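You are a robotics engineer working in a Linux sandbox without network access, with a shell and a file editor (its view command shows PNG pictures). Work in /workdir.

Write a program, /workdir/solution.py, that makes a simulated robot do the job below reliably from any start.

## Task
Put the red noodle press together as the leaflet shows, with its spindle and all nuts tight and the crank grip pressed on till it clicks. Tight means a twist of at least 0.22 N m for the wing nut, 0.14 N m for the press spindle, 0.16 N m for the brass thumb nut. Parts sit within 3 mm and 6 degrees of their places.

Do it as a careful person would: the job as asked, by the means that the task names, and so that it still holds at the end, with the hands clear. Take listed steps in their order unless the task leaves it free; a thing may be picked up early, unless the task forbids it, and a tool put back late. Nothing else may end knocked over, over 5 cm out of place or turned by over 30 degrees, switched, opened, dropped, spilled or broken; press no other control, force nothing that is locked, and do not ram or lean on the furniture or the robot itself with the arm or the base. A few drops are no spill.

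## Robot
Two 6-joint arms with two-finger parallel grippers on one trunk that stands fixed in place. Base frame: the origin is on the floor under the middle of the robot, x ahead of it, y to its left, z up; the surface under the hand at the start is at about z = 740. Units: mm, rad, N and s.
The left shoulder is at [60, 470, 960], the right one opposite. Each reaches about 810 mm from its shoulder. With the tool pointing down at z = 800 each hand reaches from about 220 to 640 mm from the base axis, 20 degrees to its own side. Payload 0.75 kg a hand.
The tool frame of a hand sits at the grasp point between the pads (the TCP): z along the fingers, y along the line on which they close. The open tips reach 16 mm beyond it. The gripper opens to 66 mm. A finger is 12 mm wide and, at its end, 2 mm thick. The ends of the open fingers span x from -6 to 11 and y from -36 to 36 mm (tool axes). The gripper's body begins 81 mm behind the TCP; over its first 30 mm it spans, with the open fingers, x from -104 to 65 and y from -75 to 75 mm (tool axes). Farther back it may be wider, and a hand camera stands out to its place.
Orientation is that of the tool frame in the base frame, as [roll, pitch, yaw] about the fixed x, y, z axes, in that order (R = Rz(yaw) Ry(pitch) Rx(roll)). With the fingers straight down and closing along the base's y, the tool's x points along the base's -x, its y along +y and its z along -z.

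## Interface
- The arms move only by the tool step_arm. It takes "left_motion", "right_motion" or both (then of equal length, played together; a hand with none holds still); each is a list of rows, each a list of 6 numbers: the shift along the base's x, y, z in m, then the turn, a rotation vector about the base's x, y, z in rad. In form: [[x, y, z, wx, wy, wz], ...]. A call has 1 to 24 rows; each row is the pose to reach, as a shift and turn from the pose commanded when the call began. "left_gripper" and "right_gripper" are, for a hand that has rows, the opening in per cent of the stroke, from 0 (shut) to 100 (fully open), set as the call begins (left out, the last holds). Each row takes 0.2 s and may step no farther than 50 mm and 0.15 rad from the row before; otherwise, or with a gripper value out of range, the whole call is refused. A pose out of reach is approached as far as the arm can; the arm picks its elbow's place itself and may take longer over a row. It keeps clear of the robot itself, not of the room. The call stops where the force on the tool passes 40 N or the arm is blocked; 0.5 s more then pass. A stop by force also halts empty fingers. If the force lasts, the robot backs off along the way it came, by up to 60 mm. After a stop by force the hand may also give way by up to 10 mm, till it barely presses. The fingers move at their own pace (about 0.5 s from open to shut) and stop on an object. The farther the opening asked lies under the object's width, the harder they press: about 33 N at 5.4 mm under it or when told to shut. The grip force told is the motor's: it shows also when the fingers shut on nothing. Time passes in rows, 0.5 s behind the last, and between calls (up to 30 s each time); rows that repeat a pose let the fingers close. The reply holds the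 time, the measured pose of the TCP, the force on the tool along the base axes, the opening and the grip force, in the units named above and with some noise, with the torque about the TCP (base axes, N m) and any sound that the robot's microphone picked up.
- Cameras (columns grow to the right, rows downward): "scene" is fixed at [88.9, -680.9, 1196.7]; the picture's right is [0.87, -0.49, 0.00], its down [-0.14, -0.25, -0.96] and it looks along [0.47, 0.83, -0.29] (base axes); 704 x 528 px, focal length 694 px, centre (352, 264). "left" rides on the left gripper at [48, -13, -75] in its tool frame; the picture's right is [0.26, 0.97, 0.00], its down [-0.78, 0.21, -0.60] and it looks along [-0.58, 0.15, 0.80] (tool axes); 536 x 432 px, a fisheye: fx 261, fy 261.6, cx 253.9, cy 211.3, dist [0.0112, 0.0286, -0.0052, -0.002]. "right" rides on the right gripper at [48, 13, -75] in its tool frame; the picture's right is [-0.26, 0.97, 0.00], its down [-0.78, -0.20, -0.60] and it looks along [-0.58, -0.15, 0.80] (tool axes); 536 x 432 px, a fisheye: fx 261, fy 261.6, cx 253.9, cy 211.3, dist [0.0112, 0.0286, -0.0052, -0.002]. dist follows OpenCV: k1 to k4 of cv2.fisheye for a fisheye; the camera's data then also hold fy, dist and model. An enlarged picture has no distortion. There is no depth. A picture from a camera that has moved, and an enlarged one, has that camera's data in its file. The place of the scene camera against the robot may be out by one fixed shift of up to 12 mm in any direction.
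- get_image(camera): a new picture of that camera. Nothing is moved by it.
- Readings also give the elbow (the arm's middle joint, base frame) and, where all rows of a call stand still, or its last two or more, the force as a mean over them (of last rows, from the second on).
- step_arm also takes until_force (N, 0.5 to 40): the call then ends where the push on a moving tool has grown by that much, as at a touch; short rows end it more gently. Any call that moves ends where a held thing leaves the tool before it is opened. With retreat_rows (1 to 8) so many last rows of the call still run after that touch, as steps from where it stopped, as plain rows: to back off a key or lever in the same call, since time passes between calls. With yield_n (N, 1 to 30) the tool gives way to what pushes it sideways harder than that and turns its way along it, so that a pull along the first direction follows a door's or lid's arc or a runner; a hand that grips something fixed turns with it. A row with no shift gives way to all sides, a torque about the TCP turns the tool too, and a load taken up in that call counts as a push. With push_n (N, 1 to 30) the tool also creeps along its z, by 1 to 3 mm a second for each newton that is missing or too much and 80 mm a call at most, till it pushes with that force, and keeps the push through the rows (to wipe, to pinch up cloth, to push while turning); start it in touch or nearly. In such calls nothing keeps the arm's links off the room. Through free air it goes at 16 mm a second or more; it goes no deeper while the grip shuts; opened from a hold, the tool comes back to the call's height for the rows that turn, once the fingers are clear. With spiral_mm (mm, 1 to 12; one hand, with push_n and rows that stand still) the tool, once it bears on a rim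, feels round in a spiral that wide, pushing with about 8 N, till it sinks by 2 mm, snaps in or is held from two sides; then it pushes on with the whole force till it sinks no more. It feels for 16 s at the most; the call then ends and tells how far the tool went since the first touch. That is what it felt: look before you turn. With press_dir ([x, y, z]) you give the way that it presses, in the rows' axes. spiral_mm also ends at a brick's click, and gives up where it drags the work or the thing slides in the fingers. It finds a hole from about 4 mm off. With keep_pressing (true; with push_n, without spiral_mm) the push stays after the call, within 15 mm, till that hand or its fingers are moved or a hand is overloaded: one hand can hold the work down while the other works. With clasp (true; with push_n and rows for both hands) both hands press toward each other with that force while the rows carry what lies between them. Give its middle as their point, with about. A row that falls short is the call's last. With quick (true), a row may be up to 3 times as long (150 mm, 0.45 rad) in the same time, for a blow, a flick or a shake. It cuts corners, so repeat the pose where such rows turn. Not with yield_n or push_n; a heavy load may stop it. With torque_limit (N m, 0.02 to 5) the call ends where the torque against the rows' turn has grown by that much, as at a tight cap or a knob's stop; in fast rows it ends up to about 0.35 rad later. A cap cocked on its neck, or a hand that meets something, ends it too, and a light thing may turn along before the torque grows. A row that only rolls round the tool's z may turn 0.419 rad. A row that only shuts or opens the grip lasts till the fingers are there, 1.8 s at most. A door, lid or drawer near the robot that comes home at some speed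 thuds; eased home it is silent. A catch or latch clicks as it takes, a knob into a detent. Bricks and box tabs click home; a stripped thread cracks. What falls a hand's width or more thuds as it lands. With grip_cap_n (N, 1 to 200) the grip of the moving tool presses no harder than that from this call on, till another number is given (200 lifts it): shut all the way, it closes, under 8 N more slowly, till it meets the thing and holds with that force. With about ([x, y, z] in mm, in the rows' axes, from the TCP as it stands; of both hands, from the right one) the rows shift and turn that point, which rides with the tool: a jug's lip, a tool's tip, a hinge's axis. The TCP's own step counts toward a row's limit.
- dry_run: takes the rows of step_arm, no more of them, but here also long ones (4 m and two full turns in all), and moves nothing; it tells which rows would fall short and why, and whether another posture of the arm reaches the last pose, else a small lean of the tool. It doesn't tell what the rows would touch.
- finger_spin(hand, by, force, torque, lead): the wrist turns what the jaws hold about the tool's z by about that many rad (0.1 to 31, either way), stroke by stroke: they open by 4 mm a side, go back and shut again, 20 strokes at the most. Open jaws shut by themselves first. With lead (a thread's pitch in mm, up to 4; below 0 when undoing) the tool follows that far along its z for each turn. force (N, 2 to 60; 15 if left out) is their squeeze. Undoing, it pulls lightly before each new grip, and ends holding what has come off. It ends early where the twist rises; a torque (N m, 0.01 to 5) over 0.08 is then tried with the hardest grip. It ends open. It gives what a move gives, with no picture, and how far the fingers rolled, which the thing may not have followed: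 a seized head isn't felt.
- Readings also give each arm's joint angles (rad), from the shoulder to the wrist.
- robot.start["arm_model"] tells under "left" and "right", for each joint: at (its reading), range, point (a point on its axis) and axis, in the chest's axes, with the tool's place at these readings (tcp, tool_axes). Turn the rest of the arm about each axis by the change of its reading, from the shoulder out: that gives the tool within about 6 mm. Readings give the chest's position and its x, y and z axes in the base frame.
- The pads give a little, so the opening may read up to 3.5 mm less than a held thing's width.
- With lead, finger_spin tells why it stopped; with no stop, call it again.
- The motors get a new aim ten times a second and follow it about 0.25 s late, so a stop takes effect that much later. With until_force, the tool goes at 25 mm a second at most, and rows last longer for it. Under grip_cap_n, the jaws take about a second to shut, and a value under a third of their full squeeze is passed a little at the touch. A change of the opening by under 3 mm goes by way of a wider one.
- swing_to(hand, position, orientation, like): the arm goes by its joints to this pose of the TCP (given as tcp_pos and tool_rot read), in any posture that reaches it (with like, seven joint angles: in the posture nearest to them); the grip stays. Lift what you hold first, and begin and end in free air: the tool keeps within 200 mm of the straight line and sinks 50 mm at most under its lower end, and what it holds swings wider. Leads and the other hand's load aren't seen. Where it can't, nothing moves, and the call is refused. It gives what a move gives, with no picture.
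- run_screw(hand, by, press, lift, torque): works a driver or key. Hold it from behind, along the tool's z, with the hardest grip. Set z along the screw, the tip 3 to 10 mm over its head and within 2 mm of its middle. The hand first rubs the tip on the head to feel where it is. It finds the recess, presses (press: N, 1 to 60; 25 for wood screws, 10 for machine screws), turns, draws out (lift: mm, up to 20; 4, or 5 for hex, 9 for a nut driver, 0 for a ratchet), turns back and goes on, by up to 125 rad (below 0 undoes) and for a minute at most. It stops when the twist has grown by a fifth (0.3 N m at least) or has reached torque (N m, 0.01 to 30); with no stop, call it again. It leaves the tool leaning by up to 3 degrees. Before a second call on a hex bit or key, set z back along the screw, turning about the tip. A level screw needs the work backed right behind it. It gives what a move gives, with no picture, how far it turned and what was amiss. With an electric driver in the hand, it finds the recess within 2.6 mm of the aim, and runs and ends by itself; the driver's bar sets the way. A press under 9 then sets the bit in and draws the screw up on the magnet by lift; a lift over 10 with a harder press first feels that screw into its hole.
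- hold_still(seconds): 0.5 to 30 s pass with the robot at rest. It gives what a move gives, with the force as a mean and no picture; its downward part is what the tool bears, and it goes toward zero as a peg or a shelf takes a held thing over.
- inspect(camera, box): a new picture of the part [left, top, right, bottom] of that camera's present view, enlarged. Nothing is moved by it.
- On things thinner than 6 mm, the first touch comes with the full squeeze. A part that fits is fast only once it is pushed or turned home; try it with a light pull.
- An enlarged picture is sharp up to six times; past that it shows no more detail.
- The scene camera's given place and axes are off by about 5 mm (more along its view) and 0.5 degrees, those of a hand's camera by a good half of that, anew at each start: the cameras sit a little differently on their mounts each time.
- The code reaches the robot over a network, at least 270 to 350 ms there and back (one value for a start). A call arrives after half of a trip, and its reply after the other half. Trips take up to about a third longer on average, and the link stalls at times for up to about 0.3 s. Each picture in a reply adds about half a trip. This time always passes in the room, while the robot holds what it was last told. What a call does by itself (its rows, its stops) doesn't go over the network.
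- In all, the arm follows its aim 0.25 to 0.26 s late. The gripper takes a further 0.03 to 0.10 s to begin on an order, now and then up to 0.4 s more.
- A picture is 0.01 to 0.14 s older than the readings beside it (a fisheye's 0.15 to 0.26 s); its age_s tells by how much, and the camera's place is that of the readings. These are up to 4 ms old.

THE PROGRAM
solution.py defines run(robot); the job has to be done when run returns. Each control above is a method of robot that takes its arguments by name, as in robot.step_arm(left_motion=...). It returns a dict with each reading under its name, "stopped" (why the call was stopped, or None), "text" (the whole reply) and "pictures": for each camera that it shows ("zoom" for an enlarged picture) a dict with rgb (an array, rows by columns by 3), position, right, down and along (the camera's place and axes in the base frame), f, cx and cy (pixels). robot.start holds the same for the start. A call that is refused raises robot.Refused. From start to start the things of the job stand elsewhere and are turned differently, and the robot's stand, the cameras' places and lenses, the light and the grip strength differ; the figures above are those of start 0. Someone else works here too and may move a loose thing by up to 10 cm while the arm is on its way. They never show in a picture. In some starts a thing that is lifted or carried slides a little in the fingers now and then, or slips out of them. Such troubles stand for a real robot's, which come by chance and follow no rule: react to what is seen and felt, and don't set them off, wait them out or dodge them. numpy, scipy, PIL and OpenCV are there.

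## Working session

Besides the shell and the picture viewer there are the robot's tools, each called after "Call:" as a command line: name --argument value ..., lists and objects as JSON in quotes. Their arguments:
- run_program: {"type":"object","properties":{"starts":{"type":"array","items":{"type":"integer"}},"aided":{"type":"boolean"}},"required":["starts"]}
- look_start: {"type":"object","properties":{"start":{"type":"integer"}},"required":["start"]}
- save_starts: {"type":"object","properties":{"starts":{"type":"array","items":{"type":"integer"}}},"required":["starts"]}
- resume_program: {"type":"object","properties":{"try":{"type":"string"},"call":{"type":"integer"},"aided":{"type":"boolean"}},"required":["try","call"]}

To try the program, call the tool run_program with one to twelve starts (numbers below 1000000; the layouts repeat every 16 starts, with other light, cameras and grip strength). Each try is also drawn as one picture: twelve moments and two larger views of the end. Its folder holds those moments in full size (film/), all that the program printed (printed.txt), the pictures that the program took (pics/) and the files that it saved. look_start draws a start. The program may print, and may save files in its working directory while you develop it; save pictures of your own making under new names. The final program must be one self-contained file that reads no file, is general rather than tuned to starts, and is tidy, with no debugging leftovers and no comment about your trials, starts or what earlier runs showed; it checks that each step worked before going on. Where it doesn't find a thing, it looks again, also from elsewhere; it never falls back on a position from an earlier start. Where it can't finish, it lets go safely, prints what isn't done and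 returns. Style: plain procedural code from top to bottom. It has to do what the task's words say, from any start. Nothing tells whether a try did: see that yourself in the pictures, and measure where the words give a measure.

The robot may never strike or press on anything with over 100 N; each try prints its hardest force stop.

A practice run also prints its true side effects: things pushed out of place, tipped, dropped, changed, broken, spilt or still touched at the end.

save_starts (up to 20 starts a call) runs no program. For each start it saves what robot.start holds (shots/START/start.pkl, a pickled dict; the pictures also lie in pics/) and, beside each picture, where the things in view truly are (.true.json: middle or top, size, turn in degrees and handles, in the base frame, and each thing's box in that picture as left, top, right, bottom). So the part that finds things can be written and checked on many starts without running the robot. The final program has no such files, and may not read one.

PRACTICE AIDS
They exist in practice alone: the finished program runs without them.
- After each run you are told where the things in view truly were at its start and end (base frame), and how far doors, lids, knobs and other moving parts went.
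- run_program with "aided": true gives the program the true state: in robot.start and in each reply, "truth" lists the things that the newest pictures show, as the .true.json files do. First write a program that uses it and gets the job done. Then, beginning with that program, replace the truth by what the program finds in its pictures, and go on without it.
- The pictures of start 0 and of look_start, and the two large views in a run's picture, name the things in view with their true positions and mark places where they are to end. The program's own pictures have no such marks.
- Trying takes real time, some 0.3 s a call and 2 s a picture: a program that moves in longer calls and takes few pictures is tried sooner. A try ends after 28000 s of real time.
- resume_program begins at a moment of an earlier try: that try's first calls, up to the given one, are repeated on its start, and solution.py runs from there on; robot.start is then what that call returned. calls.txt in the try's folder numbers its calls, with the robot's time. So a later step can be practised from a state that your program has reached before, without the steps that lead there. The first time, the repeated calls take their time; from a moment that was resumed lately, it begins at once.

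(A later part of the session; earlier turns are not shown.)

Call:
run_program --starts '[179,180,181,182,183,184,185,186,187,188,189,190]'

```text
start 179: the program ran to its end; ended at 2158 s after 1029 calls; force stops 0; side effects: none; picture: runs/034_start179/film.png
truly, at the start (base frame, mm): blue catch sieve middle [322.0, 3.0, 748.0], turned 99.0 degrees; brass noodle die middle [308.0, 105.0, 754.0], turned -147.0 degrees; orange sealing ring middle [442.0, 127.0, 743.0], turned -91.0 degrees; steel dough barrel middle [348.0, -140.0, 777.0], turned 115.0 degrees; white piston middle [621.0, 18.0, 757.0], turned -139.0 degrees; red cross head middle [568.0, 155.0, 750.0], turned -153.0 degrees; black hand wheel middle [596.0, -220.0, 755.0], turned -89.0 degrees; wing nut middle [633.0, -71.0, 751.0], turned -170.0 degrees; wing nut middle [322.0, -200.0, 751.0], turned -180.0 degrees; press spindle middle [451.0, -218.0, 811.0], turned -90.0 degrees; brass thumb nut middle [432.0, 25.0, 750.0], turned 90.0 degrees; wooden crank grip middle [421.0, -117.0, 758.0], turned 154.0 degrees; blue cracker tub middle [426.0, -327.0, 774.0], turned -83.0 degrees; green cracker tub middle [331.0, -327.0, 774.0], turned -101.0 degrees; yellow cracker tub middle [426.0, -415.0, 774.0], turned -92.0 degrees; red cracker tub middle [331.0, -415.0, 774.0], turned -110.0 degrees
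truly, at the end (base frame, mm): blue catch sieve middle [485.0, -22.0, 756.0], turned -90.0 degrees; brass noodle die middle [512.0, -23.0, 820.0], turned 102.0 degrees; orange sealing ring middle [511.0, -23.0, 825.0], turned -128.0 degrees; steel dough barrel middle [511.0, -22.0, 866.0], turned 176.0 degrees; white piston middle [511.0, -23.0, 901.0], turned -89.0 degrees; red cross head middle [512.0, -23.0, 950.0], turned 90.0 degrees; black hand wheel middle [512.0, -23.0, 1033.0], turned -134.0 degrees; wing nut middle [511.0, -81.0, 967.0], turned -148.0 degrees; wing nut middle [511.0, 35.0, 967.0], turned -118.0 degrees; press spindle middle [512.0, -23.0, 987.0], turned -136.0 degrees; brass thumb nut middle [512.0, -23.0, 1050.0], turned 175.0 degrees; red cracker tub middle [331.0, -415.0, 774.0], turned -110.0 degrees; green cracker tub middle [331.0, -327.0, 774.0], turned -101.0 degrees; yellow cracker tub middle [426.0, -415.0, 774.0], turned -92.0 degrees; brown carton left bottom flap middle [324.0, -560.0, 748.0], turned to 0.0 degrees (shut 90.0, open 0.0); brown carton front bottom flap middle [320.0, -595.0, 742.0], turned to 0.0 degrees (shut 90.0, open 0.0)
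truly, parts that move: brown carton left bottom flap turns from 90 (shut) to 0 (open) degrees: 0 at the start, 0 to 0 on the way, 0 at the end; brown carton front bottom flap turns from 90 (shut) to 0 (open) degrees: 0 at the start, 0 to 0 on the way, 0 at the end
ring: the ring sits askew in the fingers
wheel: the wheel has shifted in the fingers
The noodle press is put together.

start 180: the program ran to its end; ended at 2026 s after 980 calls; force stops 0; side effects: none; picture: runs/034_start180/film.png
truly, at the start (base frame, mm): blue catch sieve middle [305.0, 82.0, 748.0], turned 17.0 degrees; brass noodle die middle [642.0, 143.0, 754.0], turned 156.0 degrees; orange sealing ring middle [410.0, 54.0, 743.0], turned 30.0 degrees; steel dough barrel middle [587.0, 230.0, 777.0], turned 95.0 degrees; white piston middle [493.0, 176.0, 757.0], turned 33.0 degrees; red cross head middle [455.0, 259.0, 750.0], turned 7.0 degrees; black hand wheel middle [613.0, -159.0, 755.0], turned 117.0 degrees; wing nut middle [375.0, -127.0, 751.0], turned -96.0 degrees; wing nut middle [488.0, -94.0, 751.0], turned -84.0 degrees; press spindle middle [501.0, -168.0, 811.0], turned -90.0 degrees; brass thumb nut middle [423.0, -54.0, 750.0], turned 53.0 degrees; wooden crank grip middle [399.0, -195.0, 758.0], turned -68.0 degrees; green cracker tub middle [381.0, -277.0, 774.0], turned -101.0 degrees; blue cracker tub middle [476.0, -277.0, 774.0], turned -83.0 degrees; red cracker tub middle [381.0, -365.0, 774.0], turned -110.0 degrees; yellow cracker tub middle [476.0, -365.0, 774.0], turned -92.0 degrees
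truly, at the end (base frame, mm): blue catch sieve middle [535.0, 25.0, 756.0], turned -90.0 degrees; brass noodle die middle [562.0, 27.0, 820.0], turned -169.0 degrees; orange sealing ring middle [563.0, 27.0, 825.0], turned 1.0 degrees; steel dough barrel middle [562.0, 27.0, 866.0], turned 56.0 degrees; white piston middle [562.0, 28.0, 901.0], turned -17.0 degrees; red cross head middle [562.0, 28.0, 950.0], turned -90.0 degrees; black hand wheel middle [562.0, 27.0, 1033.0], turned -125.0 degrees; wing nut middle [561.0, 85.0, 967.0], turned -25.0 degrees; wing nut middle [561.0, -31.0, 967.0], turned 66.0 degrees; press spindle middle [562.0, 28.0, 987.0], turned -127.0 degrees; brass thumb nut middle [562.0, 28.0, 1050.0], turned 48.0 degrees; wooden crank grip middle [538.0, -6.0, 1047.0], turned 47.0 degrees; red cracker tub middle [381.0, -365.0, 774.0], turned -110.0 degrees; brown carton left bottom flap middle [374.0, -510.0, 748.0], turned to 0.0 degrees (shut 90.0, open 0.0); brown carton front bottom flap middle [370.0, -545.0, 742.0], turned to 0.0 degrees (shut 90.0, open 0.0); green cracker tub middle [381.0, -277.0, 774.0], turned -101.0 degrees
truly, parts that move: brown carton left bottom flap turns from 90 (shut) to 0 (open) degrees: 0 at the start, 0 to 0 on the way, 0 at the end; brown carton front bottom flap turns from 90 (shut) to 0 (open) degrees: 0 at the start, 0 to 0 on the way, 0 at the end
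The noodle press is put together.

start 181: the program ran to its end; ended at 1837 s after 913 calls; force stops 0; side effects: none; picture: runs/034_start181/film.png
truly, at the start (base frame, mm): blue catch sieve middle [343.0, 90.0, 748.0], turned -16.0 degrees; brass noodle die middle [318.0, 219.0, 754.0], turned 157.0 degrees; orange sealing ring middle [640.0, 143.0, 743.0], turned -172.0 degrees; steel dough barrel middle [490.0, 241.0, 777.0], turned 75.0 degrees; white piston middle [395.0, 201.0, 757.0], turned -179.0 degrees; red cross head middle [350.0, 305.0, 750.0], turned 1.0 degrees; black hand wheel middle [622.0, -61.0, 755.0], turned 30.0 degrees; wing nut middle [361.0, -31.0, 751.0], turned 151.0 degrees; wing nut middle [439.0, 95.0, 751.0], turned 160.0 degrees; press spindle middle [451.0, -118.0, 811.0], turned -90.0 degrees; brass thumb nut middle [633.0, 78.0, 750.0], turned -107.0 degrees; wooden crank grip middle [450.0, -56.0, 758.0], turned 18.0 degrees; green cracker tub middle [331.0, -227.0, 774.0], turned -101.0 degrees; blue cracker tub middle [426.0, -227.0, 774.0], turned -83.0 degrees; red cracker tub middle [331.0, -315.0, 774.0], turned -110.0 degrees; yellow cracker tub middle [426.0, -315.0, 774.0], turned -92.0 degrees
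truly, at the end (base frame, mm): blue catch sieve middle [485.0, 76.0, 756.0], turned -90.0 degrees; brass noodle die middle [512.0, 77.0, 820.0], turned 87.0 degrees; orange sealing ring middle [512.0, 77.0, 825.0], turned -112.0 degrees; steel dough barrel middle [512.0, 77.0, 866.0], turned 45.0 degrees; white piston middle [513.0, 78.0, 901.0], turned -148.0 degrees; red cross head middle [512.0, 76.0, 950.0], turned -90.0 degrees; black hand wheel middle [512.0, 77.0, 1033.0], turned -142.0 degrees; wing nut middle [511.0, 19.0, 967.0], turned 141.0 degrees; press spindle middle [512.0, 76.0, 987.0], turned -51.0 degrees; brass thumb nut middle [512.0, 76.0, 1050.0], turned 56.0 degrees; wooden crank grip middle [480.0, 52.0, 1047.0], turned 6.0 degrees; brown carton left bottom flap middle [324.0, -460.0, 748.0], turned to 0.0 degrees (shut 90.0, open 0.0); brown carton front bottom flap middle [320.0, -495.0, 742.0], turned to 0.0 degrees (shut 90.0, open 0.0); red cracker tub middle [331.0, -315.0, 774.0], turned -110.0 degrees; brown carton left wall middle [406.0, -460.0, 748.0], turned to 2.0 degrees (shut 90.0, open 0.0); brown carton middle [406.0, -495.0, 742.0], turned -90.0 degrees
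truly, parts that move: brown carton left bottom flap turns from 90 (shut) to 0 (open) degrees: 0 at the start, 0 to 0 on the way, 0 at the end; brown carton front bottom flap turns from 90 (shut) to 0 (open) degrees: 0 at the start, 0 to 0 on the way, 0 at the end; brown carton left wall turns from 90 (shut) to 0 (open) degrees: 2 at the start, 2 to 2 on the way, 2 at the end
The noodle press is put together.

start 182: the program ran to its end; ended at 2049 s after 1004 calls; force stops 0; side effects: none; picture: runs/034_start182/film.png
truly, at the start (base frame, mm): blue catch sieve middle [347.0, 53.0, 749.0], turned -19.0 degrees; brass noodle die middle [336.0, 193.0, 754.0], turned -88.0 degrees; orange sealing ring middle [334.0, 310.0, 743.0], turned -149.0 degrees; steel dough barrel middle [423.0, 231.0, 777.0], turned 47.0 degrees; white piston middle [601.0, 194.0, 757.0], turned 89.0 degrees; red cross head middle [259.0, 272.0, 750.0], turned 87.0 degrees; black hand wheel middle [592.0, -104.0, 755.0], turned 163.0 degrees; wing nut middle [311.0, -148.0, 751.0], turned -58.0 degrees; wing nut middle [430.0, -38.0, 751.0], turned 108.0 degrees; press spindle middle [451.0, -118.0, 811.0], turned -90.0 degrees; brass thumb nut middle [311.0, -61.0, 750.0], turned -41.0 degrees; wooden crank grip middle [605.0, 19.0, 758.0], turned -7.0 degrees; green cracker tub middle [331.0, -227.0, 774.0], turned -101.0 degrees; blue cracker tub middle [426.0, -227.0, 774.0], turned -83.0 degrees; red cracker tub middle [331.0, -315.0, 774.0], turned -110.0 degrees; yellow cracker tub middle [426.0, -315.0, 774.0], turned -92.0 degrees
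truly, at the end (base frame, mm): blue catch sieve middle [485.0, 76.0, 756.0], turned -90.0 degrees; brass noodle die middle [512.0, 77.0, 820.0], turned -157.0 degrees; orange sealing ring middle [512.0, 77.0, 825.0], turned -51.0 degrees; steel dough barrel middle [511.0, 77.0, 866.0], turned -174.0 degrees; white piston middle [511.0, 77.0, 901.0], turned 78.0 degrees; red cross head middle [511.0, 77.0, 950.0], turned -89.0 degrees; black hand wheel middle [511.0, 77.0, 1033.0], turned 133.0 degrees; wing nut middle [511.0, 19.0, 967.0], turned -8.0 degrees; wing nut middle [511.0, 135.0, 967.0], turned 138.0 degrees; press spindle middle [511.0, 77.0, 987.0], turned -49.0 degrees; brass thumb nut middle [511.0, 77.0, 1050.0], turned 60.0 degrees; wooden crank grip middle [484.0, 107.0, 1047.0], turned -52.0 degrees; brown carton left bottom flap middle [324.0, -460.0, 748.0], turned to 0.0 degrees (shut 90.0, open 0.0); brown carton front bottom flap middle [320.0, -495.0, 742.0], turned to 0.0 degrees (shut 90.0, open 0.0); red cracker tub middle [331.0, -315.0, 774.0], turned -110.0 degrees; brown carton left wall middle [406.0, -460.0, 748.0], turned to 2.0 degrees (shut 90.0, open 0.0)
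truly, parts that move: brown carton left bottom flap turns from 90 (shut) to 0 (open) degrees: 0 at the start, 0 to 0 on the way, 0 at the end; brown carton front bottom flap turns from 90 (shut) to 0 (open) degrees: 0 at the start, 0 to 0 on the way, 0 at the end; brown carton left wall turns from 90 (shut) to 0 (open) degrees: 2 at the start, 2 to 2 on the way, 2 at the end
cross head: the spindle doesn't go back into its block
cross head: the spindle doesn't go back into its block
cross head: the spindle doesn't go back into its block
spindle: the spindle sits askew in the fingers
The noodle press is put together.

start 183: the program ran to its end; ended at 2185 s after 1085 calls; force stops 0; side effects: none; picture: runs/034_start183/film.png
truly, at the start (base frame, mm): blue catch sieve middle [308.0, 15.0, 748.0], turned 15.0 degrees; brass noodle die middle [412.0, -33.0, 754.0], turned -111.0 degrees; orange sealing ring middle [455.0, 210.0, 743.0], turned -80.0 degrees; steel dough barrel middle [587.0, 229.0, 777.0], turned 49.0 degrees; white piston middle [466.0, 295.0, 757.0], turned -134.0 degrees; red cross head middle [306.0, 257.0, 750.0], turned 122.0 degrees; black hand wheel middle [544.0, -118.0, 755.0], turned 68.0 degrees; wing nut middle [377.0, -129.0, 751.0], turned -79.0 degrees; wing nut middle [397.0, 121.0, 751.0], turned -48.0 degrees; press spindle middle [451.0, -118.0, 811.0], turned -90.0 degrees; brass thumb nut middle [611.0, 68.0, 750.0], turned 41.0 degrees; wooden crank grip middle [306.0, 161.0, 758.0], turned -85.0 degrees; green cracker tub middle [331.0, -227.0, 774.0], turned -101.0 degrees; blue cracker tub middle [426.0, -227.0, 774.0], turned -83.0 degrees; red cracker tub middle [331.0, -315.0, 774.0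], turned -110.0 degrees; yellow cracker tub middle [426.0, -315.0, 774.0], turned -92.0 degrees
truly, at the end (base frame, mm): blue catch sieve middle [485.0, 75.0, 756.0], turned -90.0 degrees; brass noodle die middle [512.0, 77.0, 820.0], turned -113.0 degrees; orange sealing ring middle [512.0, 77.0, 825.0], turned -90.0 degrees; steel dough barrel middle [512.0, 77.0, 866.0], turned 99.0 degrees; white piston middle [513.0, 77.0, 901.0], turned 116.0 degrees; red cross head middle [511.0, 77.0, 950.0], turned -91.0 degrees; black hand wheel middle [511.0, 76.0, 1033.0], turned 120.0 degrees; wing nut middle [511.0, 19.0, 967.0], turned -36.0 degrees; wing nut middle [511.0, 135.0, 967.0], turned -23.0 degrees; press spindle middle [511.0, 77.0, 987.0], turned -61.0 degrees; brass thumb nut middle [511.0, 77.0, 1050.0], turned 113.0 degrees; wooden crank grip middle [490.0, 112.0, 1047.0], turned 35.0 degrees; brown carton left bottom flap middle [324.0, -460.0, 748.0], turned to 0.0 degrees (shut 90.0, open 0.0); brown carton front bottom flap middle [320.0, -495.0, 742.0], turned to 0.0 degrees (shut 90.0, open 0.0); red cracker tub middle [331.0, -315.0, 774.0], turned -110.0 degrees; brown carton left wall middle [406.0, -460.0, 748.0], turned to 2.0 degrees (shut 90.0, open 0.0)
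truly, parts that move: brown carton left bottom flap turns from 90 (shut) to 0 (open) degrees: 0 at the start, 0 to 0 on the way, 0 at the end; brown carton front bottom flap turns from 90 (shut) to 0 (open) degrees: 0 at the start, 0 to 0 on the way, 0 at the end; brown carton left wall turns from 90 (shut) to 0 (open) degrees: 2 at the start, 2 to 2 on the way, 2 at the end
wing nut 2: the right hand was stopped: stopped in row 2 (right hand): the held thing left the tool; the commanded pose is now the measured one
spindle: the spindle doesn't go back into its block
spindle: the spindle doesn't go back into its block
spindle: the spindle doesn't go back into its block
spindle: the spindle doesn't go back into its block
spindle: the spindle doesn't go back into its block
The noodle press is put together.

start 184: the program ran to its end; ended at 1526 s after 661 calls; force stops 0; side effects: none; picture: runs/034_start184/film.png
truly, at the start (base frame, mm): blue catch sieve middle [303.0, 156.0, 749.0], turned 9.0 degrees; brass noodle die middle [308.0, 284.0, 754.0], turned 88.0 degrees; orange sealing ring middle [402.0, 171.0, 743.0], turned -64.0 degrees; steel dough barrel middle [597.0, 312.0, 777.0], turned -160.0 degrees; white piston middle [619.0, 423.0, 757.0], turned 126.0 degrees; red cross head middle [359.0, 362.0, 750.0], turned -12.0 degrees; black hand wheel middle [591.0, -20.0, 755.0], turned -172.0 degrees; wing nut middle [596.0, 165.0, 751.0], turned -99.0 degrees; wing nut middle [385.0, 261.0, 751.0], turned -132.0 degrees; press spindle middle [451.0, -18.0, 811.0], turned -90.0 degrees; brass thumb nut middle [370.0, 26.0, 750.0], turned -54.0 degrees; wooden crank grip middle [380.0, -34.0, 758.0], turned 65.0 degrees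; green cracker tub middle [331.0, -127.0, 774.0], turned -101.0 degrees; blue cracker tub middle [426.0, -127.0, 774.0], turned -83.0 degrees; red cracker tub middle [331.0, -215.0, 774.0], turned -110.0 degrees; yellow cracker tub middle [426.0, -215.0, 774.0], turned -92.0 degrees
truly, at the end (base frame, mm): blue catch sieve middle [485.0, 177.0, 756.0], turned -90.0 degrees; brass noodle die middle [512.0, 177.0, 820.0], turned -112.0 degrees; orange sealing ring middle [512.0, 176.0, 825.0], turned 27.0 degrees; steel dough barrel middle [512.0, 176.0, 866.0], turned -78.0 degrees; white piston middle [512.0, 177.0, 901.0], turned 15.0 degrees; red cross head middle [511.0, 176.0, 950.0], turned -90.0 degrees; black hand wheel middle [512.0, 177.0, 1033.0], turned -171.0 degrees; wing nut middle [511.0, 119.0, 967.0], turned -65.0 degrees; wing nut middle [511.0, 235.0, 967.0], turned 130.0 degrees; press spindle middle [511.0, 176.0, 987.0], turned -81.0 degrees; brass thumb nut middle [511.0, 176.0, 1050.0], turned -55.0 degrees; wooden crank grip middle [472.0, 170.0, 1047.0], turned 34.0 degrees; brown carton back bottom flap middle [320.0, -545.0, 751.0], turned to 0.0 degrees (shut 90.0, open 0.0); brown carton front bottom flap middle [320.0, -395.0, 742.0], turned to 0.0 degrees (shut 90.0, open 0.0); brown carton left bottom flap middle [324.0, -360.0, 748.0], turned to 0.0 degrees (shut 90.0, open 0.0); brown carton back wall middle [406.0, -545.0, 751.0], turned to 178.0 degrees (shut 90.0, open 0.0)
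truly, parts that move: brown carton back bottom flap turns from 90 (shut) to 0 (open) degrees: 0 at the start, 0 to 0 on the way, 0 at the end; brown carton front bottom flap turns from 90 (shut) to 0 (open) degrees: 0 at the start, 0 to 0 on the way, 0 at the end; brown carton left bottom flap turns from 90 (shut) to 0 (open) degrees: 0 at the start, 0 to 0 on the way, 0 at the end; brown carton back wall turns from 90 (shut) to 0 (open) degrees: 178 at the start, 178 to 178 on the way, 178 at the end
The noodle press is put together.

start 185: the program ran to its end; ended at 1657 s after 713 calls; force stops 0; side effects: none; picture: runs/034_start185/film.png
truly, at the start (base frame, mm): blue catch sieve middle [302.0, 239.0, 748.0], turned -171.0 degrees; brass noodle die middle [403.0, 291.0, 754.0], turned 151.0 degrees; orange sealing ring middle [602.0, 195.0, 743.0], turned -28.0 degrees; steel dough barrel middle [620.0, 306.0, 777.0], turned 113.0 degrees; white piston middle [541.0, 330.0, 757.0], turned -77.0 degrees; red cross head middle [370.0, 388.0, 750.0], turned -17.0 degrees; black hand wheel middle [561.0, 15.0, 755.0], turned -19.0 degrees; wing nut middle [289.0, 47.0, 751.0], turned 50.0 degrees; wing nut middle [381.0, 114.0, 751.0], turned -41.0 degrees; press spindle middle [451.0, -18.0, 811.0], turned -90.0 degrees; brass thumb nut middle [345.0, -22.0, 750.0], turned -4.0 degrees; wooden crank grip middle [366.0, 64.0, 758.0], turned -42.0 degrees; green cracker tub middle [331.0, -127.0, 774.0], turned -101.0 degrees; blue cracker tub middle [426.0, -127.0, 774.0], turned -83.0 degrees; red cracker tub middle [331.0, -215.0, 774.0], turned -110.0 degrees; yellow cracker tub middle [426.0, -215.0, 774.0], turned -92.0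 degrees
truly, at the end (base frame, mm): blue catch sieve middle [485.0, 178.0, 756.0], turned -90.0 degrees; brass noodle die middle [512.0, 176.0, 820.0], turned -69.0 degrees; orange sealing ring middle [512.0, 177.0, 825.0], turned 56.0 degrees; steel dough barrel middle [512.0, 176.0, 866.0], turned -155.0 degrees; white piston middle [512.0, 175.0, 901.0], turned -92.0 degrees; red cross head middle [511.0, 177.0, 950.0], turned -90.0 degrees; black hand wheel middle [512.0, 177.0, 1033.0], turned -92.0 degrees; wing nut middle [511.0, 119.0, 967.0], turned 137.0 degrees; wing nut middle [511.0, 235.0, 967.0], turned -69.0 degrees; press spindle middle [511.0, 177.0, 987.0], turned -90.0 degrees; brass thumb nut middle [511.0, 177.0, 1050.0], turned 14.0 degrees; wooden crank grip middle [510.0, 136.0, 1047.0], turned -65.0 degrees; brown carton back bottom flap middle [320.0, -545.0, 751.0], turned to 0.0 degrees (shut 90.0, open 0.0); brown carton front bottom flap middle [320.0, -395.0, 742.0], turned to 0.0 degrees (shut 90.0, open 0.0); brown carton left bottom flap middle [324.0, -360.0, 748.0], turned to 0.0 degrees (shut 90.0, open 0.0); brown carton back wall middle [406.0, -545.0, 751.0], turned to 178.0 degrees (shut 90.0, open 0.0)
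truly, parts that move: brown carton back bottom flap turns from 90 (shut) to 0 (open) degrees: 0 at the start, 0 to 0 on the way, 0 at the end; brown carton front bottom flap turns from 90 (shut) to 0 (open) degrees: 0 at the start, 0 to 0 on the way, 0 at the end; brown carton left bottom flap turns from 90 (shut) to 0 (open) degrees: 0 at the start, 0 to 0 on the way, 0 at the end; brown carton back wall turns from 90 (shut) to 0 (open) degrees: 178 at the start, 178 to 178 on the way, 178 at the end
piston: the fingers closed to 0 mm on the piston
The noodle press is put together.

start 186: the program ran to its end; ended at 1813 s after 848 calls; force stops 0; side effects: none; picture: runs/034_start186/film.png
truly, at the start (base frame, mm): blue catch sieve middle [394.0, 77.0, 748.0], turned 116.0 degrees; brass noodle die middle [404.0, 188.0, 754.0], turned -74.0 degrees; orange sealing ring middle [631.0, 79.0, 743.0], turned -8.0 degrees; steel dough barrel middle [586.0, 230.0, 777.0], turned -75.0 degrees; white piston middle [496.0, 285.0, 757.0], turned -160.0 degrees; red cross head middle [354.0, 294.0, 750.0], turned -3.0 degrees; black hand wheel middle [623.0, -85.0, 755.0], turned -112.0 degrees; wing nut middle [272.0, -84.0, 751.0], turned -99.0 degrees; wing nut middle [386.0, -139.0, 751.0], turned -60.0 degrees; press spindle middle [451.0, -118.0, 811.0], turned -90.0 degrees; brass thumb nut middle [386.0, -38.0, 750.0], turned -53.0 degrees; wooden crank grip middle [327.0, 169.0, 758.0], turned 132.0 degrees; green cracker tub middle [331.0, -227.0, 774.0], turned -101.0 degrees; blue cracker tub middle [426.0, -227.0, 774.0], turned -83.0 degrees; red cracker tub middle [331.0, -315.0, 774.0], turned -110.0 degrees; yellow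 cracker tub middle [426.0, -315.0, 774.0], turned -92.0 degrees
truly, at the end (base frame, mm): blue catch sieve middle [485.0, 76.0, 756.0], turned -90.0 degrees; brass noodle die middle [512.0, 78.0, 820.0], turned 76.0 degrees; orange sealing ring middle [512.0, 77.0, 825.0], turned 38.0 degrees; steel dough barrel middle [511.0, 78.0, 866.0], turned -13.0 degrees; white piston middle [511.0, 77.0, 901.0], turned 151.0 degrees; red cross head middle [512.0, 76.0, 950.0], turned -90.0 degrees; black hand wheel middle [512.0, 76.0, 1033.0], turned -69.0 degrees; wing nut middle [511.0, 135.0, 967.0], turned -25.0 degrees; wing nut middle [511.0, 19.0, 967.0], turned -48.0 degrees; press spindle middle [512.0, 76.0, 987.0], turned -71.0 degrees; brass thumb nut middle [512.0, 76.0, 1050.0], turned -48.0 degrees; wooden crank grip middle [527.0, 39.0, 1047.0], turned 70.0 degrees; brown carton left bottom flap middle [324.0, -460.0, 748.0], turned to 0.0 degrees (shut 90.0, open 0.0); brown carton front bottom flap middle [320.0, -495.0, 742.0], turned to 0.0 degrees (shut 90.0, open 0.0); red cracker tub middle [331.0, -315.0, 774.0], turned -110.0 degrees; brown carton left wall middle [406.0, -460.0, 748.0], turned to 2.0 degrees (shut 90.0, open 0.0)
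truly, parts that move: brown carton left bottom flap turns from 90 (shut) to 0 (open) degrees: 0 at the start, 0 to 0 on the way, 0 at the end; brown carton front bottom flap turns from 90 (shut) to 0 (open) degrees: 0 at the start, 0 to 0 on the way, 0 at the end; brown carton left wall turns from 90 (shut) to 0 (open) degrees: 2 at the start, 2 to 2 on the way, 2 at the end
sieve: the sieve has shifted in the fingers
ring: the barrel was no longer where it had been
The noodle press is put together.

start 187: the program ran to its end; ended at 1974 s after 945 calls; force stops 0; side effects: none; picture: runs/034_start187/film.png
truly, at the start (base frame, mm): blue catch sieve middle [324.0, -4.0, 748.0], turned -173.0 degrees; brass noodle die middle [284.0, 147.0, 754.0], turned -98.0 degrees; orange sealing ring middle [376.0, 175.0, 743.0], turned -63.0 degrees; steel dough barrel middle [612.0, 273.0, 777.0], turned 130.0 degrees; white piston middle [628.0, 143.0, 757.0], turned 167.0 degrees; red cross head middle [344.0, 292.0, 750.0], turned 3.0 degrees; black hand wheel middle [548.0, -103.0, 755.0], turned -62.0 degrees; wing nut middle [286.0, -140.0, 751.0], turned -116.0 degrees; wing nut middle [380.0, 101.0, 751.0], turned -149.0 degrees; press spindle middle [451.0, -118.0, 811.0], turned -90.0 degrees; brass thumb nut middle [620.0, 5.0, 750.0], turned 140.0 degrees; wooden crank grip middle [415.0, 29.0, 758.0], turned 177.0 degrees; green cracker tub middle [331.0, -227.0, 774.0], turned -101.0 degrees; blue cracker tub middle [426.0, -227.0, 774.0], turned -83.0 degrees; red cracker tub middle [331.0, -315.0, 774.0], turned -110.0 degrees; yellow cracker tub middle [426.0, -315.0, 774.0], turned -92.0 degrees
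truly, at the end (base frame, mm): blue catch sieve middle [485.0, 75.0, 756.0], turned -90.0 degrees; brass noodle die middle [512.0, 76.0, 820.0], turned 74.0 degrees; orange sealing ring middle [512.0, 76.0, 825.0], turned 77.0 degrees; steel dough barrel middle [512.0, 77.0, 866.0], turned 101.0 degrees; white piston middle [512.0, 77.0, 901.0], turned -133.0 degrees; red cross head middle [511.0, 77.0, 950.0], turned 90.0 degrees; black hand wheel middle [511.0, 77.0, 1033.0], turned -139.0 degrees; wing nut middle [511.0, 19.0, 967.0], turned -38.0 degrees; wing nut middle [511.0, 135.0, 967.0], turned 146.0 degrees; press spindle middle [511.0, 77.0, 987.0], turned -52.0 degrees; brass thumb nut middle [511.0, 77.0, 1050.0], turned 19.0 degrees; wooden crank grip middle [481.0, 51.0, 1047.0], turned 137.0 degrees; brown carton left bottom flap middle [324.0, -460.0, 748.0], turned to 0.0 degrees (shut 90.0, open 0.0); brown carton front bottom flap middle [320.0, -495.0, 742.0], turned to 0.0 degrees (shut 90.0, open 0.0); red cracker tub middle [331.0, -315.0, 774.0], turned -110.0 degrees; brown carton left wall middle [406.0, -460.0, 748.0], turned to 2.0 degrees (shut 90.0, open 0.0)
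truly, parts that move: brown carton left bottom flap turns from 90 (shut) to 0 (open) degrees: 0 at the start, 0 to 0 on the way, 0 at the end; brown carton front bottom flap turns from 90 (shut) to 0 (open) degrees: 0 at the start, 0 to 0 on the way, 0 at the end; brown carton left wall turns from 90 (shut) to 0 (open) degrees: 2 at the start, 2 to 2 on the way, 2 at the end
cross head: the cross head was no longer where it had been
The noodle press is put together.

start 188: the program ran to its end; ended at 1493 s after 685 calls; force stops 0; side effects: none; picture: runs/034_start188/film.png
truly, at the start (base frame, mm): blue catch sieve middle [248.0, 252.0, 749.0], turned 7.0 degrees; brass noodle die middle [358.0, 285.0, 754.0], turned -175.0 degrees; orange sealing ring middle [557.0, 167.0, 743.0], turned -164.0 degrees; steel dough barrel middle [569.0, 312.0, 777.0], turned -137.0 degrees; white piston middle [410.0, 381.0, 757.0], turned 95.0 degrees; red cross head middle [316.0, 442.0, 750.0], turned 0.0 degrees; black hand wheel middle [525.0, 53.0, 755.0], turned -96.0 degrees; wing nut middle [320.0, 68.0, 751.0], turned 18.0 degrees; wing nut middle [267.0, 121.0, 751.0], turned 136.0 degrees; press spindle middle [401.0, 32.0, 811.0], turned -90.0 degrees; brass thumb nut middle [360.0, 205.0, 750.0], turned 174.0 degrees; wooden crank grip middle [346.0, 372.0, 758.0], turned -100.0 degrees; address label middle [576.0, -510.0, 815.0], turned -90.0 degrees; brown carton back wall middle [356.0, -495.0, 751.0], turned to 178.0 degrees (shut 90.0, open 0.0); brown carton back top flap middle [442.0, -495.0, 751.0], turned to 0.0 degrees (shut 90.0, open 0.0); brown carton back bottom flap middle [270.0, -495.0, 751.0], turned to 0.0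 degrees (shut 90.0, open 0.0)
truly, at the end (base frame, mm): blue catch sieve middle [435.0, 227.0, 756.0], turned -90.0 degrees; brass noodle die middle [462.0, 227.0, 820.0], turned 104.0 degrees; orange sealing ring middle [462.0, 228.0, 825.0], turned 56.0 degrees; steel dough barrel middle [461.0, 227.0, 866.0], turned -46.0 degrees; white piston middle [461.0, 226.0, 901.0], turned 113.0 degrees; red cross head middle [462.0, 226.0, 950.0], turned -90.0 degrees; black hand wheel middle [462.0, 227.0, 1033.0], turned -120.0 degrees; wing nut middle [461.0, 169.0, 967.0], turned -81.0 degrees; wing nut middle [461.0, 285.0, 967.0], turned -60.0 degrees; press spindle middle [462.0, 226.0, 987.0], turned -29.0 degrees; brass thumb nut middle [462.0, 226.0, 1050.0], turned -85.0 degrees; wooden crank grip middle [442.0, 191.0, 1047.0], turned 170.0 degrees; brown carton back bottom flap middle [270.0, -495.0, 751.0], turned to 0.0 degrees (shut 90.0, open 0.0); brown carton back wall middle [356.0, -495.0, 751.0], turned to 178.0 degrees (shut 90.0, open 0.0); brown carton front bottom flap middle [270.0, -345.0, 742.0], turned to 0.0 degrees (shut 90.0, open 0.0); brown carton left bottom flap middle [274.0, -310.0, 748.0], turned to 0.0 degrees (shut 90.0, open 0.0)
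truly, parts that move: brown carton back wall turns from 90 (shut) to 0 (open) degrees: 178 at the start, 178 to 178 on the way, 178 at the end; brown carton back top flap turns from 90 (shut) to 0 (open) degrees: 0 at the start, 0 to 0 on the way, 0 at the end; brown carton back bottom flap turns from 90 (shut) to 0 (open) degrees: 0 at the start, 0 to 0 on the way, 0 at the end; brown carton front bottom flap turns from 90 (shut) to 0 (open) degrees: 0 at the start, 0 to 0 on the way, 0 at the end; brown carton left bottom flap turns from 90 (shut) to 0 (open) degrees: 0 at the start, 0 to 0 on the way, 0 at the end
The noodle press is put together.

start 189: the program ran to its end; ended at 1769 s after 877 calls; force stops 0; side effects: none; picture: runs/034_start189/film.png
truly, at the start (base frame, mm): blue catch sieve middle [306.0, 75.0, 748.0], turned -137.0 degrees; brass noodle die middle [311.0, 215.0, 754.0], turned -70.0 degrees; orange sealing ring middle [422.0, 181.0, 743.0], turned 98.0 degrees; steel dough barrel middle [513.0, 221.0, 777.0], turned -16.0 degrees; white piston middle [622.0, 108.0, 757.0], turned 156.0 degrees; red cross head middle [368.0, 285.0, 750.0], turned -2.0 degrees; black hand wheel middle [584.0, -94.0, 755.0], turned -108.0 degrees; wing nut middle [371.0, -121.0, 751.0], turned 68.0 degrees; wing nut middle [408.0, 71.0, 751.0], turned -96.0 degrees; press spindle middle [451.0, -118.0, 811.0], turned -90.0 degrees; brass thumb nut middle [281.0, -32.0, 750.0], turned -24.0 degrees; wooden crank grip middle [565.0, 304.0, 758.0], turned 45.0 degrees; green cracker tub middle [331.0, -227.0, 774.0], turned -101.0 degrees; blue cracker tub middle [426.0, -227.0, 774.0], turned -83.0 degrees; red cracker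 tub middle [331.0, -315.0, 774.0], turned -110.0 degrees; yellow cracker tub middle [426.0, -315.0, 774.0], turned -92.0 degrees
truly, at the end (base frame, mm): blue catch sieve middle [485.0, 76.0, 756.0], turned -90.0 degrees; brass noodle die middle [512.0, 76.0, 820.0], turned -141.0 degrees; orange sealing ring middle [512.0, 76.0, 825.0], turned -105.0 degrees; steel dough barrel middle [512.0, 77.0, 866.0], turned -27.0 degrees; white piston middle [512.0, 76.0, 901.0], turned -134.0 degrees; red cross head middle [512.0, 76.0, 950.0], turned -90.0 degrees; black hand wheel middle [512.0, 76.0, 1033.0], turned -48.0 degrees; wing nut middle [511.0, 19.0, 967.0], turned 132.0 degrees; wing nut middle [511.0, 135.0, 967.0], turned -61.0 degrees; press spindle middle [512.0, 76.0, 987.0], turned -52.0 degrees; brass thumb nut middle [512.0, 76.0, 1050.0], turned 114.0 degrees; wooden crank grip middle [539.0, 46.0, 1047.0], turned -31.0 degrees; brown carton left bottom flap middle [324.0, -460.0, 748.0], turned to 0.0 degrees (shut 90.0, open 0.0); brown carton front bottom flap middle [320.0, -495.0, 742.0], turned to 0.0 degrees (shut 90.0, open 0.0); red cracker tub middle [331.0, -315.0, 774.0], turned -110.0 degrees; brown carton left wall middle [406.0, -460.0, 748.0], turned to 2.0 degrees (shut 90.0, open 0.0)
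truly, parts that move: brown carton left bottom flap turns from 90 (shut) to 0 (open) degrees: 0 at the start, 0 to 0 on the way, 0 at the end; brown carton front bottom flap turns from 90 (shut) to 0 (open) degrees: 0 at the start, 0 to 0 on the way, 0 at the end; brown carton left wall turns from 90 (shut) to 0 (open) degrees: 2 at the start, 2 to 2 on the way, 2 at the end
ring: the fingers closed to 0 mm on the ring
piston: the left hand was stopped: stopped in row 8 (left hand): the held thing left the tool; the commanded pose is now the measured one
The noodle press is put together.

start 190: the program ran to its end; ended at 614 s after 279 calls; force stops 0; side effects: sp ring is still touched; picture: runs/034_start190/film.png
truly, at the start (base frame, mm): blue catch sieve middle [321.0, -40.0, 748.0], turned -13.0 degrees; brass noodle die middle [307.0, 114.0, 754.0], turned -149.0 degrees; orange sealing ring middle [408.0, 130.0, 743.0], turned 138.0 degrees; steel dough barrel middle [499.0, 219.0, 777.0], turned 122.0 degrees; white piston middle [600.0, 146.0, 757.0], turned -8.0 degrees; red cross head middle [374.0, 240.0, 750.0], turned 3.0 degrees; black hand wheel middle [567.0, -135.0, 755.0], turned 24.0 degrees; wing nut middle [346.0, -186.0, 751.0], turned -125.0 degrees; wing nut middle [458.0, -90.0, 751.0], turned 171.0 degrees; press spindle middle [451.0, -168.0, 811.0], turned -90.0 degrees; brass thumb nut middle [403.0, -73.0, 750.0], turned -74.0 degrees; wooden crank grip middle [416.0, -218.0, 758.0], turned -12.0 degrees; green cracker tub middle [331.0, -277.0, 774.0], turned -101.0 degrees; blue cracker tub middle [426.0, -277.0, 774.0], turned -83.0 degrees; red cracker tub middle [331.0, -365.0, 774.0], turned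 -110.0 degrees; yellow cracker tub middle [426.0, -365.0, 774.0], turned -92.0 degrees
truly, at the end (base frame, mm): blue catch sieve middle [485.0, 26.0, 756.0], turned -91.0 degrees; brass noodle die middle [507.0, 12.0, 826.0], turned 29.0 degrees; orange sealing ring middle [511.0, 29.0, 856.0], turned 88.0 degrees; steel dough barrel middle [499.0, 219.0, 777.0], turned 122.0 degrees; white piston middle [600.0, 146.0, 757.0], turned -8.0 degrees; red cross head middle [374.0, 240.0, 750.0], turned 3.0 degrees; black hand wheel middle [567.0, -135.0, 755.0], turned 24.0 degrees; wing nut middle [346.0, -186.0, 751.0], turned -125.0 degrees; wing nut middle [458.0, -90.0, 751.0], turned 171.0 degrees; press spindle middle [451.0, -168.0, 811.0], turned -90.0 degrees; brass thumb nut middle [403.0, -73.0, 750.0], turned -74.0 degrees; wooden crank grip middle [416.0, -218.0, 758.0], turned -12.0 degrees; press leaflet middle [794.0, -25.0, 873.0], turned -94.0 degrees; purple cracker tub middle [521.0, -277.0, 774.0], turned -65.0 degrees; blue cracker tub middle [426.0, -277.0, 774.0], turned -83.0 degrees; red cracker tub middle [331.0, -365.0, 774.0], turned -110.0 degrees
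truly, parts that move: brown carton left bottom flap turns from 90 (shut) to 0 (open) degrees: 0 at the start, 0 to 0 on the way, 0 at the end; brown carton front bottom flap turns from 90 (shut) to 0 (open) degrees: 0 at the start, 0 to 0 on the way, 0 at the end
sieve: the sieve isn't home
sieve: the sieve isn't home
sieve: the sieve isn't found
ring: the ring sits askew in the fingers
ring: there is no place to put the ring down
ring: there is no place to put the ring down
ring: there is no place to put the ring down
ring: there is no place to put the ring down
ring: there is no place to put the ring down
ring: there is no place to put the ring down
ring: there is no place to put the ring down
ring: there is no place to put the ring down
ring: there is no place to put the ring down
ring: there is no place to put the ring down
ring: there is no place to put the ring down
there is no place to put the ring down
there is no place to put the ring down
there is no place to put the ring down
Not done: ring, barrel, piston, cross head, wing nut 1, wing nut 2, spindle, wheel, thumb nut, crank grip
```

```bash
cd /workdir; ls runs/034_start190/film runs/034_start190/pics | tr '\n' ' '; echo; tail -75 runs/034_start190/calls.txt | cut -c1-170; ls runs/034_start179/pics | tail -4; ls runs/034_start181/pics | tail -4; cat mont.py
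```

```text
runs/034_start190/film: 00_0s.png 01_20s.png 02_46s.png 03_100s.png 04_131s.png 05_167s.png 06_200s.png 07_255s.png 08_324s.png 09_409s.png 10_517s.png 11_614s.png  runs/034_start190/pics: 000_left.json 000_left.png 000_right.json 000_right.png 000_scene.json 000_scene.png 001_scene.json 001_scene.png 005_zoom.json 005_zoom.png 006_zoom.json 006_zoom.png 009_zoom.json 009_zoom.png 011_zoom.json 011_zoom.png 014_zoom.json 014_zoom.png 016_zoom.json 016_zoom.png 019_zoom.json 019_zoom.png 023_zoom.json 023_zoom.png 024_zoom.json 024_zoom.png 026_zoom.json 026_zoom.png 029_zoom.json 029_zoom.png 032_zoom.json 032_zoom.png 034_zoom.json 034_zoom.png 037_zoom.json 037_zoom.png 041_zoom.json 041_zoom.png 044_zoom.json 044_zoom.png 046_zoom.json 046_zoom.png 050_zoom.json 050_zoom.png 063_zoom.json 063_zoom.png 080_zoom.json 080_zoom.png 082_zoom.json 082_zoom.png 086_zoom.json 086_zoom.png 099_zoom.json 099_zoom.png 112_zoom.json 112_zoom.png 115_zoom.json 115_zoom.png 117_zoom.json 117_zoom.png 119_zoom.json 119_zoom.png 122_zoom.json 122_zoom.png 124_zoom.json 124_zoom.png 126_zoom.json 126_zoom.png 130_zoom.json 130_zoom.png 132_zoom.json 132_zoom.png 134_zoom.json 134_zoom.png 138_zoom.json 138_zoom.png 140_zoom.json 140_zoom.png 142_zoom.json 142_zoom.png 145_zoom.json 145_zoom.png 148_zoom.json 148_zoom.png 151_zoom.json 151_zoom.png 153_zoom.json 153_zoom.png 155_zoom.json 155_zoom.png 159_zoom.json 159_zoom.png 161_zoom.json 161_zoom.png 163_zoom.json 163_zoom.png 165_zoom.json 165_zoom.png 169_zoom.json 169_zoom.png 171_zoom.json 171_zoom.png 173_zoom.json 173_zoom.png 175_zoom.json 175_zoom.png 179_zoom.json 179_zoom.png 181_zoom.json 181_zoom.png 183_zoom.json 183_zoom.png 185_zoom.json 185_zoom.png 189_zoom.json 189_zoom.png 191_zoom.json 191_zoom.png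 193_zoom.json 193_zoom.png 195_zoom.json 195_zoom.png 198_zoom.json 198_zoom.png 200_zoom.json 200_zoom.png 202_zoom.json 202_zoom.png 205_zoom.json 205_zoom.png 207_zoom.json 207_zoom.png 209_zoom.json 209_zoom.png 212_zoom.json 212_zoom.png 214_zoom.json 214_zoom.png 216_zoom.json 216_zoom.png 218_zoom.json 218_zoom.png 222_zoom.json 222_zoom.png 224_zoom.json 224_zoom.png 226_zoom.json 226_zoom.png 228_zoom.json 228_zoom.png 232_zoom.json 232_zoom.png 234_zoom.json 234_zoom.png 236_zoom.json 236_zoom.png 238_zoom.json 238_zoom.png 241_zoom.json 241_zoom.png 243_zoom.json 243_zoom.png 246_zoom.json 246_zoom.png 248_zoom.json 248_zoom.png 251_zoom.json 251_zoom.png 253_zoom.json 253_zoom.png 255_zoom.json 255_zoom.png 257_zoom.json 257_zoom.png 261_zoom.json 261_zoom.png 263_zoom.json 263_zoom.png 265_zoom.json 265_zoom.png 267_zoom.json 267_zoom.png 269_zoom.json 269_zoom.png 270_zoom.json 270_zoom.png 275_zoom.json 275_zoom.png 285_zoom.json 285_zoom.png 298_zoom.json 298_zoom.png 301_zoom.json 301_zoom.png 309_zoom.json 309_zoom.png 319_zoom.json 319_zoom.png 
205 453.6 s step_arm
206 454.0 s inspect
207 456.5 s step_arm
208 456.9 s inspect
209 459.4 s step_arm
210 459.9 s inspect
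211 462.3 s step_arm
212 462.7 s inspect
213 468.6 s step_arm
214 472.5 s step_arm
215 472.9 s inspect
216 476.2 s step_arm
217 476.7 s inspect
218 479.4 s step_arm
219 479.7 s inspect
220 481.8 s step_arm
221 482.2 s inspect
222 488.7 s step_arm
223 492.9 s step_arm
224 493.2 s inspect
225 496.4 s step_arm
226 496.9 s inspect
227 499.6 s step_arm
228 500.1 s inspect
229 502.5 s step_arm
230 502.9 s inspect
231 509.3 s step_arm
232 509.7 s inspect
233 510.6 s inspect
234 516.8 s step_arm
235 522.7 s step_arm
236 524.4 s step_arm
237 524.8 s inspect
238 527.0 s step_arm
239 528.3 s step_arm
240 529.5 s step_arm
241 531.3 s step_arm
242 533.0 s step_arm
243 538.9 s step_arm
244 544.7 s step_arm
245 546.6 s step_arm
246 546.9 s inspect
247 548.7 s step_arm
248 549.8 s step_arm
249 550.9 s step_arm
250 552.0 s step_arm
251 553.1 s step_arm
252 554.2 s step_arm
253 555.5 s step_arm
254 557.4 s step_arm
255 562.7 s step_arm
256 568.0 s step_arm
257 569.3 s step_arm
258 571.8 s step_arm
259 572.1 s inspect
260 576.3 s step_arm
261 576.7 s inspect
262 579.2 s step_arm
263 580.7 s step_arm
264 581.8 s step_arm
265 582.9 s step_arm
266 584.7 s step_arm
267 586.4 s step_arm
268 590.8 s step_arm
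269 591.2 s inspect
270 593.3 s step_arm
271 594.5 s step_arm
272 595.6 s step_arm
273 597.5 s step_arm
274 599.0 s step_arm
275 604.3 s step_arm
276 609.6 s step_arm
277 611.4 s step_arm
278 611.8 s inspect
279 613.8 s step_arm
994_zoom.json
994_zoom.png
997_zoom.json
997_zoom.png
973_zoom.json
973_zoom.png
975_zoom.json
975_zoom.png
import sys
from PIL import Image
out=sys.argv[1]; cols=int(sys.argv[2]); ims=[Image.open(p).convert('RGB') for p in sys.argv[3:]]
w=max(i.width for i in ims); h=max(i.height for i in ims)
W=Image.new('RGB',(w*cols,h*((len(ims)+cols-1)//cols)))
for k,i in enumerate(ims): W.paste(i,((k%cols)*w,(k//cols)*h))
if W.width>1700: W=W.resize((1700,int(W.height*1700/W.width)),Image.LANCZOS)
W.save(out)
```

View /workdir/runs/034_start190/film.png

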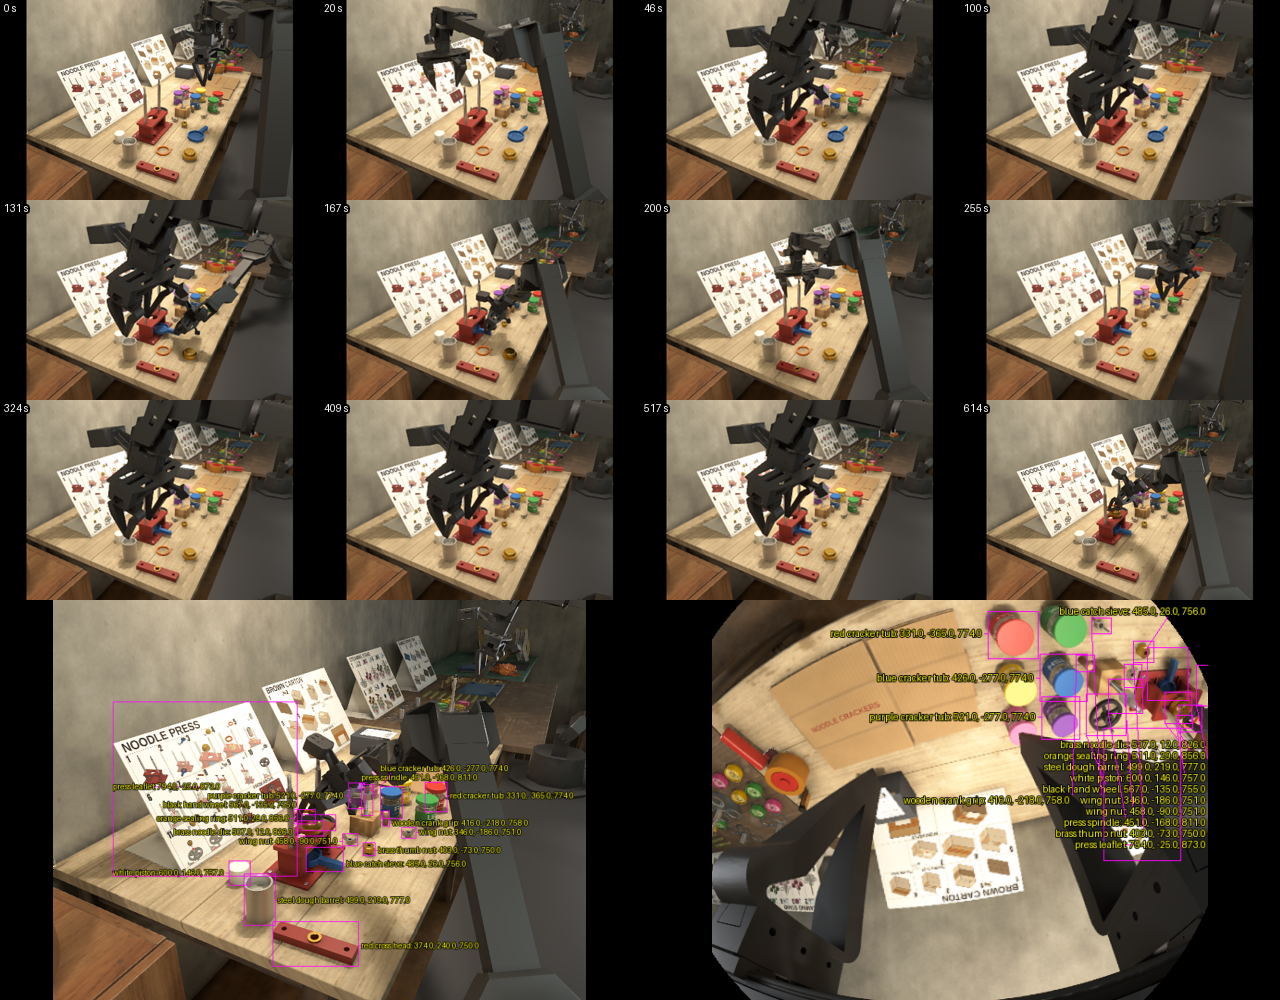

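```bash
cd /workdir; P=runs/034_start190/pics; python3 mont.py /tmp/a.png 3 $P/{269,270,275,285,298,301,309,319}_zoom.png $P/112_zoom.png; python3 mont.py /tmp/b.png 3 $P/{080,082,086,099,112,115,117,119,122}_zoom.png; a=$(ls runs/034_start179/pics/*zoom.png | sort -V | tail -3); b=$(ls runs/034_start181/pics/*zoom.png | sort -V | tail -3); echo $a $b; python3 mont.py /tmp/c.png 3 $a $b
```

```text
runs/034_start179/pics/1080_zoom.png runs/034_start179/pics/1090_zoom.png runs/034_start179/pics/1093_zoom.png runs/034_start181/pics/964_zoom.png runs/034_start181/pics/973_zoom.png runs/034_start181/pics/975_zoom.png
```

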